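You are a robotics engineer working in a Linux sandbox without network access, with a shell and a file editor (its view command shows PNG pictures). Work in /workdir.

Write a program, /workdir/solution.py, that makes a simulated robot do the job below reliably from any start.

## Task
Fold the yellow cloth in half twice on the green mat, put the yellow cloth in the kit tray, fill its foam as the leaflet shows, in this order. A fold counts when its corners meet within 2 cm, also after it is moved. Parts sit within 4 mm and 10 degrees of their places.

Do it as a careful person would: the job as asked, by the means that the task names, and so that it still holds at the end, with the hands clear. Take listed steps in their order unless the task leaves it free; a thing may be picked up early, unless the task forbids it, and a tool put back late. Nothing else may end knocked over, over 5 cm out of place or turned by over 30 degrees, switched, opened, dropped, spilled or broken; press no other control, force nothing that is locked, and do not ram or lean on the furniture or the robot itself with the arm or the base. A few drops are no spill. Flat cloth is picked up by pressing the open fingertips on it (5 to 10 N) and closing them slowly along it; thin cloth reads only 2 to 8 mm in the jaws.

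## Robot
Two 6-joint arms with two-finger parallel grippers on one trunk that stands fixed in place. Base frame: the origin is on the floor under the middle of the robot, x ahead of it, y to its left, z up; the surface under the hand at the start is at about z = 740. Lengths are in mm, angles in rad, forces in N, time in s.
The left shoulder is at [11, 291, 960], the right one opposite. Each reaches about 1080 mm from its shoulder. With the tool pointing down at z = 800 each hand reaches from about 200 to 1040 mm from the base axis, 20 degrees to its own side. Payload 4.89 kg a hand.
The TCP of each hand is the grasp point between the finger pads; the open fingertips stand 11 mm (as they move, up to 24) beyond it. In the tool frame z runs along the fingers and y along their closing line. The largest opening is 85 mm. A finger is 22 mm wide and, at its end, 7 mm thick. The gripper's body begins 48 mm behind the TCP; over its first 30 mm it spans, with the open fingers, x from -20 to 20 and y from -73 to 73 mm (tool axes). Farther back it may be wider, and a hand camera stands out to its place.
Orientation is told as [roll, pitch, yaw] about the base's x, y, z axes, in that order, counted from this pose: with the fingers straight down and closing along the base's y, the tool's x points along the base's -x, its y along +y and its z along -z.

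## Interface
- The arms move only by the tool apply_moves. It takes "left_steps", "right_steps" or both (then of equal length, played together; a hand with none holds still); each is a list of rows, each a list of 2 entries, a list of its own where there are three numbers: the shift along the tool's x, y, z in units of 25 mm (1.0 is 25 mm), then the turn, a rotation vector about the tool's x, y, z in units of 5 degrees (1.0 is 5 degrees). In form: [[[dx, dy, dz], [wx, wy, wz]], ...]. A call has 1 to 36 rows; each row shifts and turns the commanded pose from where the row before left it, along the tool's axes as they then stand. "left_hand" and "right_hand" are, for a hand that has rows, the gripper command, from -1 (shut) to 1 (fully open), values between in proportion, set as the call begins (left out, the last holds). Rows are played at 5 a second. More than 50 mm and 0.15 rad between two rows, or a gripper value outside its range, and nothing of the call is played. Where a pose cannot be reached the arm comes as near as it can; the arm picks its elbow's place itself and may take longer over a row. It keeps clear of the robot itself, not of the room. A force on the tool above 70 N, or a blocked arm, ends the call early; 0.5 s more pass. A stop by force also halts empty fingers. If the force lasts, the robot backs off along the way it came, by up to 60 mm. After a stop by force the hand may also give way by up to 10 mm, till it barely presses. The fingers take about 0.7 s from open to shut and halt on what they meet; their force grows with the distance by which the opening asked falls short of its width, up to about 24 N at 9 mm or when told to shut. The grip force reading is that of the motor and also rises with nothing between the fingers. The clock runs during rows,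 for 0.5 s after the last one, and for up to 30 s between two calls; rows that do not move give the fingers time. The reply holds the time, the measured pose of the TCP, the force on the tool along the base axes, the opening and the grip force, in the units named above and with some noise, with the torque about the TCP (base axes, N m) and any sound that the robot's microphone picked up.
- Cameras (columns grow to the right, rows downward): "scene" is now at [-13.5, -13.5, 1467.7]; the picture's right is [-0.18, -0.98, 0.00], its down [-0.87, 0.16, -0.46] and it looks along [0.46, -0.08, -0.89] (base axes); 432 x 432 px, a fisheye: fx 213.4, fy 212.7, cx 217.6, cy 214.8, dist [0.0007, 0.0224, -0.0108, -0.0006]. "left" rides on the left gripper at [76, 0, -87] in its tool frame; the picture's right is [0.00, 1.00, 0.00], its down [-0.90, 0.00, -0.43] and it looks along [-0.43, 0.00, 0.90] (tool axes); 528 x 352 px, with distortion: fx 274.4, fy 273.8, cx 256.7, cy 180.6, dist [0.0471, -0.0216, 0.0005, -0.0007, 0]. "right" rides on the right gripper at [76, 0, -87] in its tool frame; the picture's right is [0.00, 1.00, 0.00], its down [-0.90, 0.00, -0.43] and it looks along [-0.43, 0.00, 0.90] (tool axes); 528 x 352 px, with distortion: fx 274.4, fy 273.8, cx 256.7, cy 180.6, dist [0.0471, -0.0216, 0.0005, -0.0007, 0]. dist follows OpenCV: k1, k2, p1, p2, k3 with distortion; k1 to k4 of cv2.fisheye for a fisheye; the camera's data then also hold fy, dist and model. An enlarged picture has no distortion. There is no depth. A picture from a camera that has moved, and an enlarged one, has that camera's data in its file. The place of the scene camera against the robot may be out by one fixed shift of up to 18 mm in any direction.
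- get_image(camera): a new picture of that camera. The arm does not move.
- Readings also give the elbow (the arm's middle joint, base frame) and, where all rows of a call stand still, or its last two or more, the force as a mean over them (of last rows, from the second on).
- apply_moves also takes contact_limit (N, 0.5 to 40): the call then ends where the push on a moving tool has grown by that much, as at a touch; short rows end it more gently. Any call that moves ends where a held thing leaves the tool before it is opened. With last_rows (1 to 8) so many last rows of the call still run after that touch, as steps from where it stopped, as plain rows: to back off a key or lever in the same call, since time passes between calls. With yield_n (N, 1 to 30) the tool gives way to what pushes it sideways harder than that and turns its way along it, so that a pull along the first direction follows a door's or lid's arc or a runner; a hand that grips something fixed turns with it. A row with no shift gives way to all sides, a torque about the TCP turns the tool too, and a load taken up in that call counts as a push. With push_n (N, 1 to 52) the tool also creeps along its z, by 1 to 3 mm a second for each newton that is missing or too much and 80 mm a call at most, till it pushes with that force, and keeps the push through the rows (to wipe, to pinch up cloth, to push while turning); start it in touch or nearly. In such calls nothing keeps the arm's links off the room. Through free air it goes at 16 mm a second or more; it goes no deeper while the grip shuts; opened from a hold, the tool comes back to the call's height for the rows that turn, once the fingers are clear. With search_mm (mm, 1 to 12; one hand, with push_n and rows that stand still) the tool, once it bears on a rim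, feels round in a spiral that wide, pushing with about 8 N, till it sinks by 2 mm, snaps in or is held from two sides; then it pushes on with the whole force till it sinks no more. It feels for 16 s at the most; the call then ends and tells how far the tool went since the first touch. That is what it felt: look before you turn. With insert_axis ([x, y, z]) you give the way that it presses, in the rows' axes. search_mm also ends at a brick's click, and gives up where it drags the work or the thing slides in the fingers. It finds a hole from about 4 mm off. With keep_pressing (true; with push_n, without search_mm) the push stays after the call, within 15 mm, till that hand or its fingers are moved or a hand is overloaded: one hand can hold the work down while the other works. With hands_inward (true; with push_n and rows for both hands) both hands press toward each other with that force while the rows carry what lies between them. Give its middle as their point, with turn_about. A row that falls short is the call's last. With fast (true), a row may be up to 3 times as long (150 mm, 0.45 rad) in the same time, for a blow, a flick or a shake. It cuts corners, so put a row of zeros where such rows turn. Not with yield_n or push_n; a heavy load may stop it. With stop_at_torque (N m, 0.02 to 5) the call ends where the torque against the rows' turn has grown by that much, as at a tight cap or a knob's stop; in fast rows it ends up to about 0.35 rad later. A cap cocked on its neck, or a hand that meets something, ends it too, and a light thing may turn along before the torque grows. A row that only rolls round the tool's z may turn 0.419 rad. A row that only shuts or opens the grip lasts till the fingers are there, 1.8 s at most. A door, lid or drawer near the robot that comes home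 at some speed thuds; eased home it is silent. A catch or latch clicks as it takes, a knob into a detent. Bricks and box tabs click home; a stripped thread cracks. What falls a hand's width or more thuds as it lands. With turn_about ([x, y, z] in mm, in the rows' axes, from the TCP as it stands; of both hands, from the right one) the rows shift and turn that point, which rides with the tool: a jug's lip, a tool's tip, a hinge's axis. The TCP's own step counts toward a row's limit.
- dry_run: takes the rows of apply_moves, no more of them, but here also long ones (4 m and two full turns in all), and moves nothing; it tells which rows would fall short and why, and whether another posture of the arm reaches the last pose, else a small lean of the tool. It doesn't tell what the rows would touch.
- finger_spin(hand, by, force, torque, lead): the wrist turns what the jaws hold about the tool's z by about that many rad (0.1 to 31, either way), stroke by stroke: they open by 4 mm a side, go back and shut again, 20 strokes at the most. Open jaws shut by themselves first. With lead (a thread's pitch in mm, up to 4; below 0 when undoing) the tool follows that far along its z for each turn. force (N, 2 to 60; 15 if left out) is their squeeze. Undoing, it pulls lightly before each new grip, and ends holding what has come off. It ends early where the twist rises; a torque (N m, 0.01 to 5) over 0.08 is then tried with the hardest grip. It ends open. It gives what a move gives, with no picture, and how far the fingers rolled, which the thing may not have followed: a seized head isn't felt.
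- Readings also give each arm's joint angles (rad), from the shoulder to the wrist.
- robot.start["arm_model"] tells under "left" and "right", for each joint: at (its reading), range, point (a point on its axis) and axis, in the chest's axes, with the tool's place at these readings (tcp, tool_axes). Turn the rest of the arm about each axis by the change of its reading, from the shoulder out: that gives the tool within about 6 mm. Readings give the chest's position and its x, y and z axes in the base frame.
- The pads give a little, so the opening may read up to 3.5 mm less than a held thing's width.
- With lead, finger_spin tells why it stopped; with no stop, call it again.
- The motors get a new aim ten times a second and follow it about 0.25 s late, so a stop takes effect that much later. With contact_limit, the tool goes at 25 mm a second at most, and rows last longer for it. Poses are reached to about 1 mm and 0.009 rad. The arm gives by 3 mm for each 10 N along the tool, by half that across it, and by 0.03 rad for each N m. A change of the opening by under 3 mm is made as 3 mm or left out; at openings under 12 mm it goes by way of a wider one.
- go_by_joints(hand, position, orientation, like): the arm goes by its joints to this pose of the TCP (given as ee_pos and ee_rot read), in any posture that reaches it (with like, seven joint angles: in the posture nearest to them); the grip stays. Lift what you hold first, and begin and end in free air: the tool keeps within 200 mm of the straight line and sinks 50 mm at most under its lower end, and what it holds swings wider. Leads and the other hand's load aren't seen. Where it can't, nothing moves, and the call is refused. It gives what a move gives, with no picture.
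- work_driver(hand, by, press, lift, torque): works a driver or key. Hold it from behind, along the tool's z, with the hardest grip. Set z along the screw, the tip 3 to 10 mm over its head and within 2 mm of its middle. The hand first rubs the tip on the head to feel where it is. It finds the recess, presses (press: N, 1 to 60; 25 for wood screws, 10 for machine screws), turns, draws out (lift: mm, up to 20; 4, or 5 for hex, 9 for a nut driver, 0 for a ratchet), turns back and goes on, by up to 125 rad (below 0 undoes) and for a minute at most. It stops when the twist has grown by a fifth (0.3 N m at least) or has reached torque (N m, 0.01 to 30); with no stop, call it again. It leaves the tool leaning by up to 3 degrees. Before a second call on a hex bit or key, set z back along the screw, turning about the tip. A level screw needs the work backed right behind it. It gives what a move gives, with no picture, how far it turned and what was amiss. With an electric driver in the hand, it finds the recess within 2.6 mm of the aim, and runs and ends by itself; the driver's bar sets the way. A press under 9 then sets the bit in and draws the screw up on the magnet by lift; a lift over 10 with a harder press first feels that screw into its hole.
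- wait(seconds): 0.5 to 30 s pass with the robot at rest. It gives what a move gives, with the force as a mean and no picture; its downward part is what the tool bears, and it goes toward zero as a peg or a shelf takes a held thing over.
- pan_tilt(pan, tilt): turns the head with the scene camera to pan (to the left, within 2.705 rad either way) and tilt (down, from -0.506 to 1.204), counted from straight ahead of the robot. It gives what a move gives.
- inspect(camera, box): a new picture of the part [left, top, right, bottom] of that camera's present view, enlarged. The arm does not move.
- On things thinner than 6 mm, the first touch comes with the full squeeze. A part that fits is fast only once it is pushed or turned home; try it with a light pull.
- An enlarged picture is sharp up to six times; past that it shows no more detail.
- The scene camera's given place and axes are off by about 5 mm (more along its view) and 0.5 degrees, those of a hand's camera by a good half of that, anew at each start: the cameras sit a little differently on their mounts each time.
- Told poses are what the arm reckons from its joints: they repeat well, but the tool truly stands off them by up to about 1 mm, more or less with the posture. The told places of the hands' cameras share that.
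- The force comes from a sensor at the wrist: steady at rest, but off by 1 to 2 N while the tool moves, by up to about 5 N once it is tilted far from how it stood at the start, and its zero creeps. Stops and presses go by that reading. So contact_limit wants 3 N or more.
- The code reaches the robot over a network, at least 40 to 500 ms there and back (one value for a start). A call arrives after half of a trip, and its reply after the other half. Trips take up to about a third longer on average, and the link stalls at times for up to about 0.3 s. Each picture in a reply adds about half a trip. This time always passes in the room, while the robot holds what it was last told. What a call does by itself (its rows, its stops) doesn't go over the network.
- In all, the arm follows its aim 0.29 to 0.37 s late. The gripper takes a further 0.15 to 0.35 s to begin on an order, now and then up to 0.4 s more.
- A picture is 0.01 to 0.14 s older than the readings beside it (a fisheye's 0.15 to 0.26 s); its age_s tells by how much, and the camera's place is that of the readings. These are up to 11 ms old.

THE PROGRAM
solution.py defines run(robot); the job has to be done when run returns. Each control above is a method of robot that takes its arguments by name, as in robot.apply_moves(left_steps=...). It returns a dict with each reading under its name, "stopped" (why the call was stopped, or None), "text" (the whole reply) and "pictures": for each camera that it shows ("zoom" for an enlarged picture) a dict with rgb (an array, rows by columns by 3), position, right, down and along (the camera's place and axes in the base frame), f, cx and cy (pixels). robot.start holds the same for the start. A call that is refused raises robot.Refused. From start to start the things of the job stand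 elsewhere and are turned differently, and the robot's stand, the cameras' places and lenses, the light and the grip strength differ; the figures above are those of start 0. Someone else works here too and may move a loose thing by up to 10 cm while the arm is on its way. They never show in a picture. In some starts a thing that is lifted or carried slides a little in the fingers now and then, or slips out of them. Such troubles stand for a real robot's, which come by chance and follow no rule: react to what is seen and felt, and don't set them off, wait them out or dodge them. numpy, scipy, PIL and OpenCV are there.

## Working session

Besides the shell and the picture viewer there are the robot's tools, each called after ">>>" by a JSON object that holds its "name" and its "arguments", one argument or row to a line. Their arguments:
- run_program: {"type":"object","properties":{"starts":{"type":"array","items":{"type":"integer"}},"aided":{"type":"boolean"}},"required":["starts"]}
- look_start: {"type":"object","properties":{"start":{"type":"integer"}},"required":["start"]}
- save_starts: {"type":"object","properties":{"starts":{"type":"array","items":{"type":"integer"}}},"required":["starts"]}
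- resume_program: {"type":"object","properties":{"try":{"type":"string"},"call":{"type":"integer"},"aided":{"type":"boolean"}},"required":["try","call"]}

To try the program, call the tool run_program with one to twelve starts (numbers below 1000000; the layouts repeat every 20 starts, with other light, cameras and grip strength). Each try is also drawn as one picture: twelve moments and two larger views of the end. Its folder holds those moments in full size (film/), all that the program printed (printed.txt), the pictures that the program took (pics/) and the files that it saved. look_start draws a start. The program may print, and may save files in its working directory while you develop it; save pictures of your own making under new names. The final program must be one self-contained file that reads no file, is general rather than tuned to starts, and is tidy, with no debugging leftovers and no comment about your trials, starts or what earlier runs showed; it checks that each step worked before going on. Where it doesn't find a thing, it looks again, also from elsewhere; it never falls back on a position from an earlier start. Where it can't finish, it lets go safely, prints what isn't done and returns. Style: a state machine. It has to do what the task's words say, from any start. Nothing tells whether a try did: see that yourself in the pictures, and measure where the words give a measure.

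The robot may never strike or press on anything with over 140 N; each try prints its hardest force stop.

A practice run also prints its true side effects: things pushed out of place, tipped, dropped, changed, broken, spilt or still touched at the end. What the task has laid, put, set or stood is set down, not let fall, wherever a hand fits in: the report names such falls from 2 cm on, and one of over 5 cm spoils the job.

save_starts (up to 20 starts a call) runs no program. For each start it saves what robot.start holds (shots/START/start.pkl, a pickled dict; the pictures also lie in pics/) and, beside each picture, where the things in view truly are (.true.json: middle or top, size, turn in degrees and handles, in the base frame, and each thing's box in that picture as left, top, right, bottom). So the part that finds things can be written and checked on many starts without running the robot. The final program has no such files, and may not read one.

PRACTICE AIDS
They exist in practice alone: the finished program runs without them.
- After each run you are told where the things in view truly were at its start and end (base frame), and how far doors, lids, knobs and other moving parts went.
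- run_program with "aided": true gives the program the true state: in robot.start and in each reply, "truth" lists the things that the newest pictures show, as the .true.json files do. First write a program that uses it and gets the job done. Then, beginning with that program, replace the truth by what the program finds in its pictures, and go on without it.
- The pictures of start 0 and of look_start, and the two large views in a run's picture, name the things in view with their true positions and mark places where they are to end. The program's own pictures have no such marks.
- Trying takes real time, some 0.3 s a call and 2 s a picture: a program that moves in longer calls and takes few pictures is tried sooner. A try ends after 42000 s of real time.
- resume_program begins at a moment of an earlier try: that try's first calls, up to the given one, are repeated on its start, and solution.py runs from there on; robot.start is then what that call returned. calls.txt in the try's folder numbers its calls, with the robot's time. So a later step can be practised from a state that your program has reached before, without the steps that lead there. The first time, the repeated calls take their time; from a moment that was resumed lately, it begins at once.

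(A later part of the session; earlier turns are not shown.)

View /workdir/view/m.png

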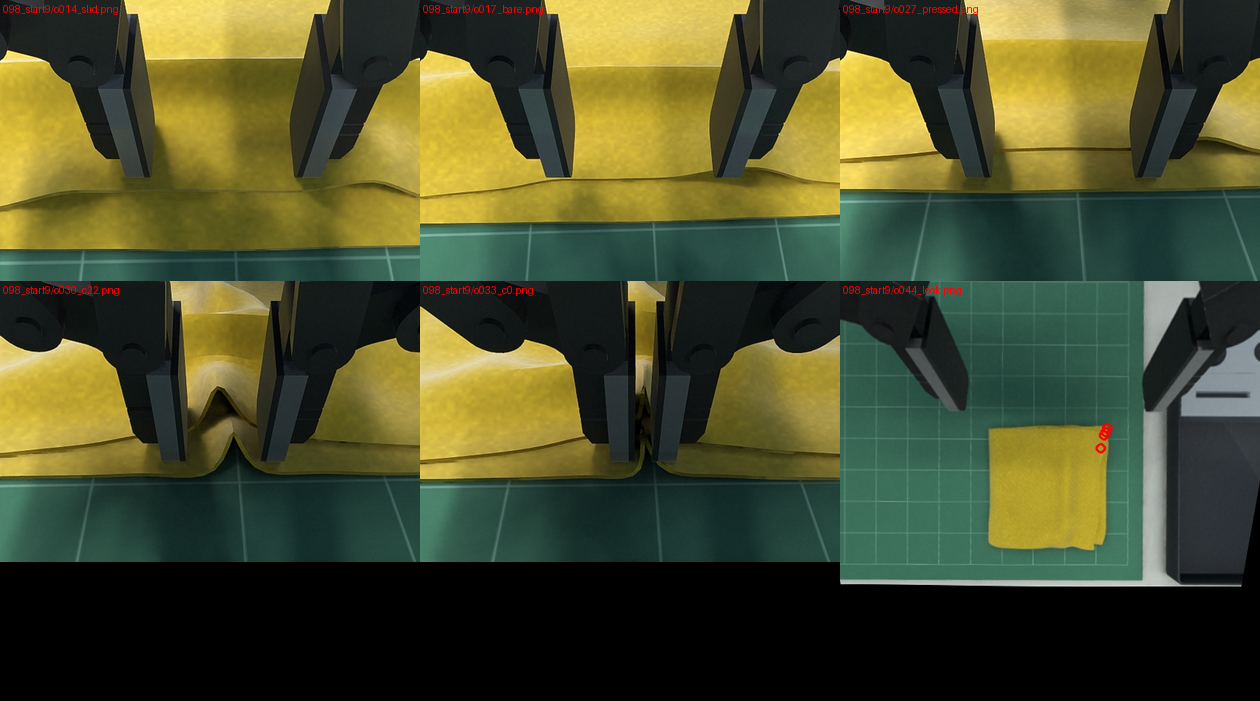

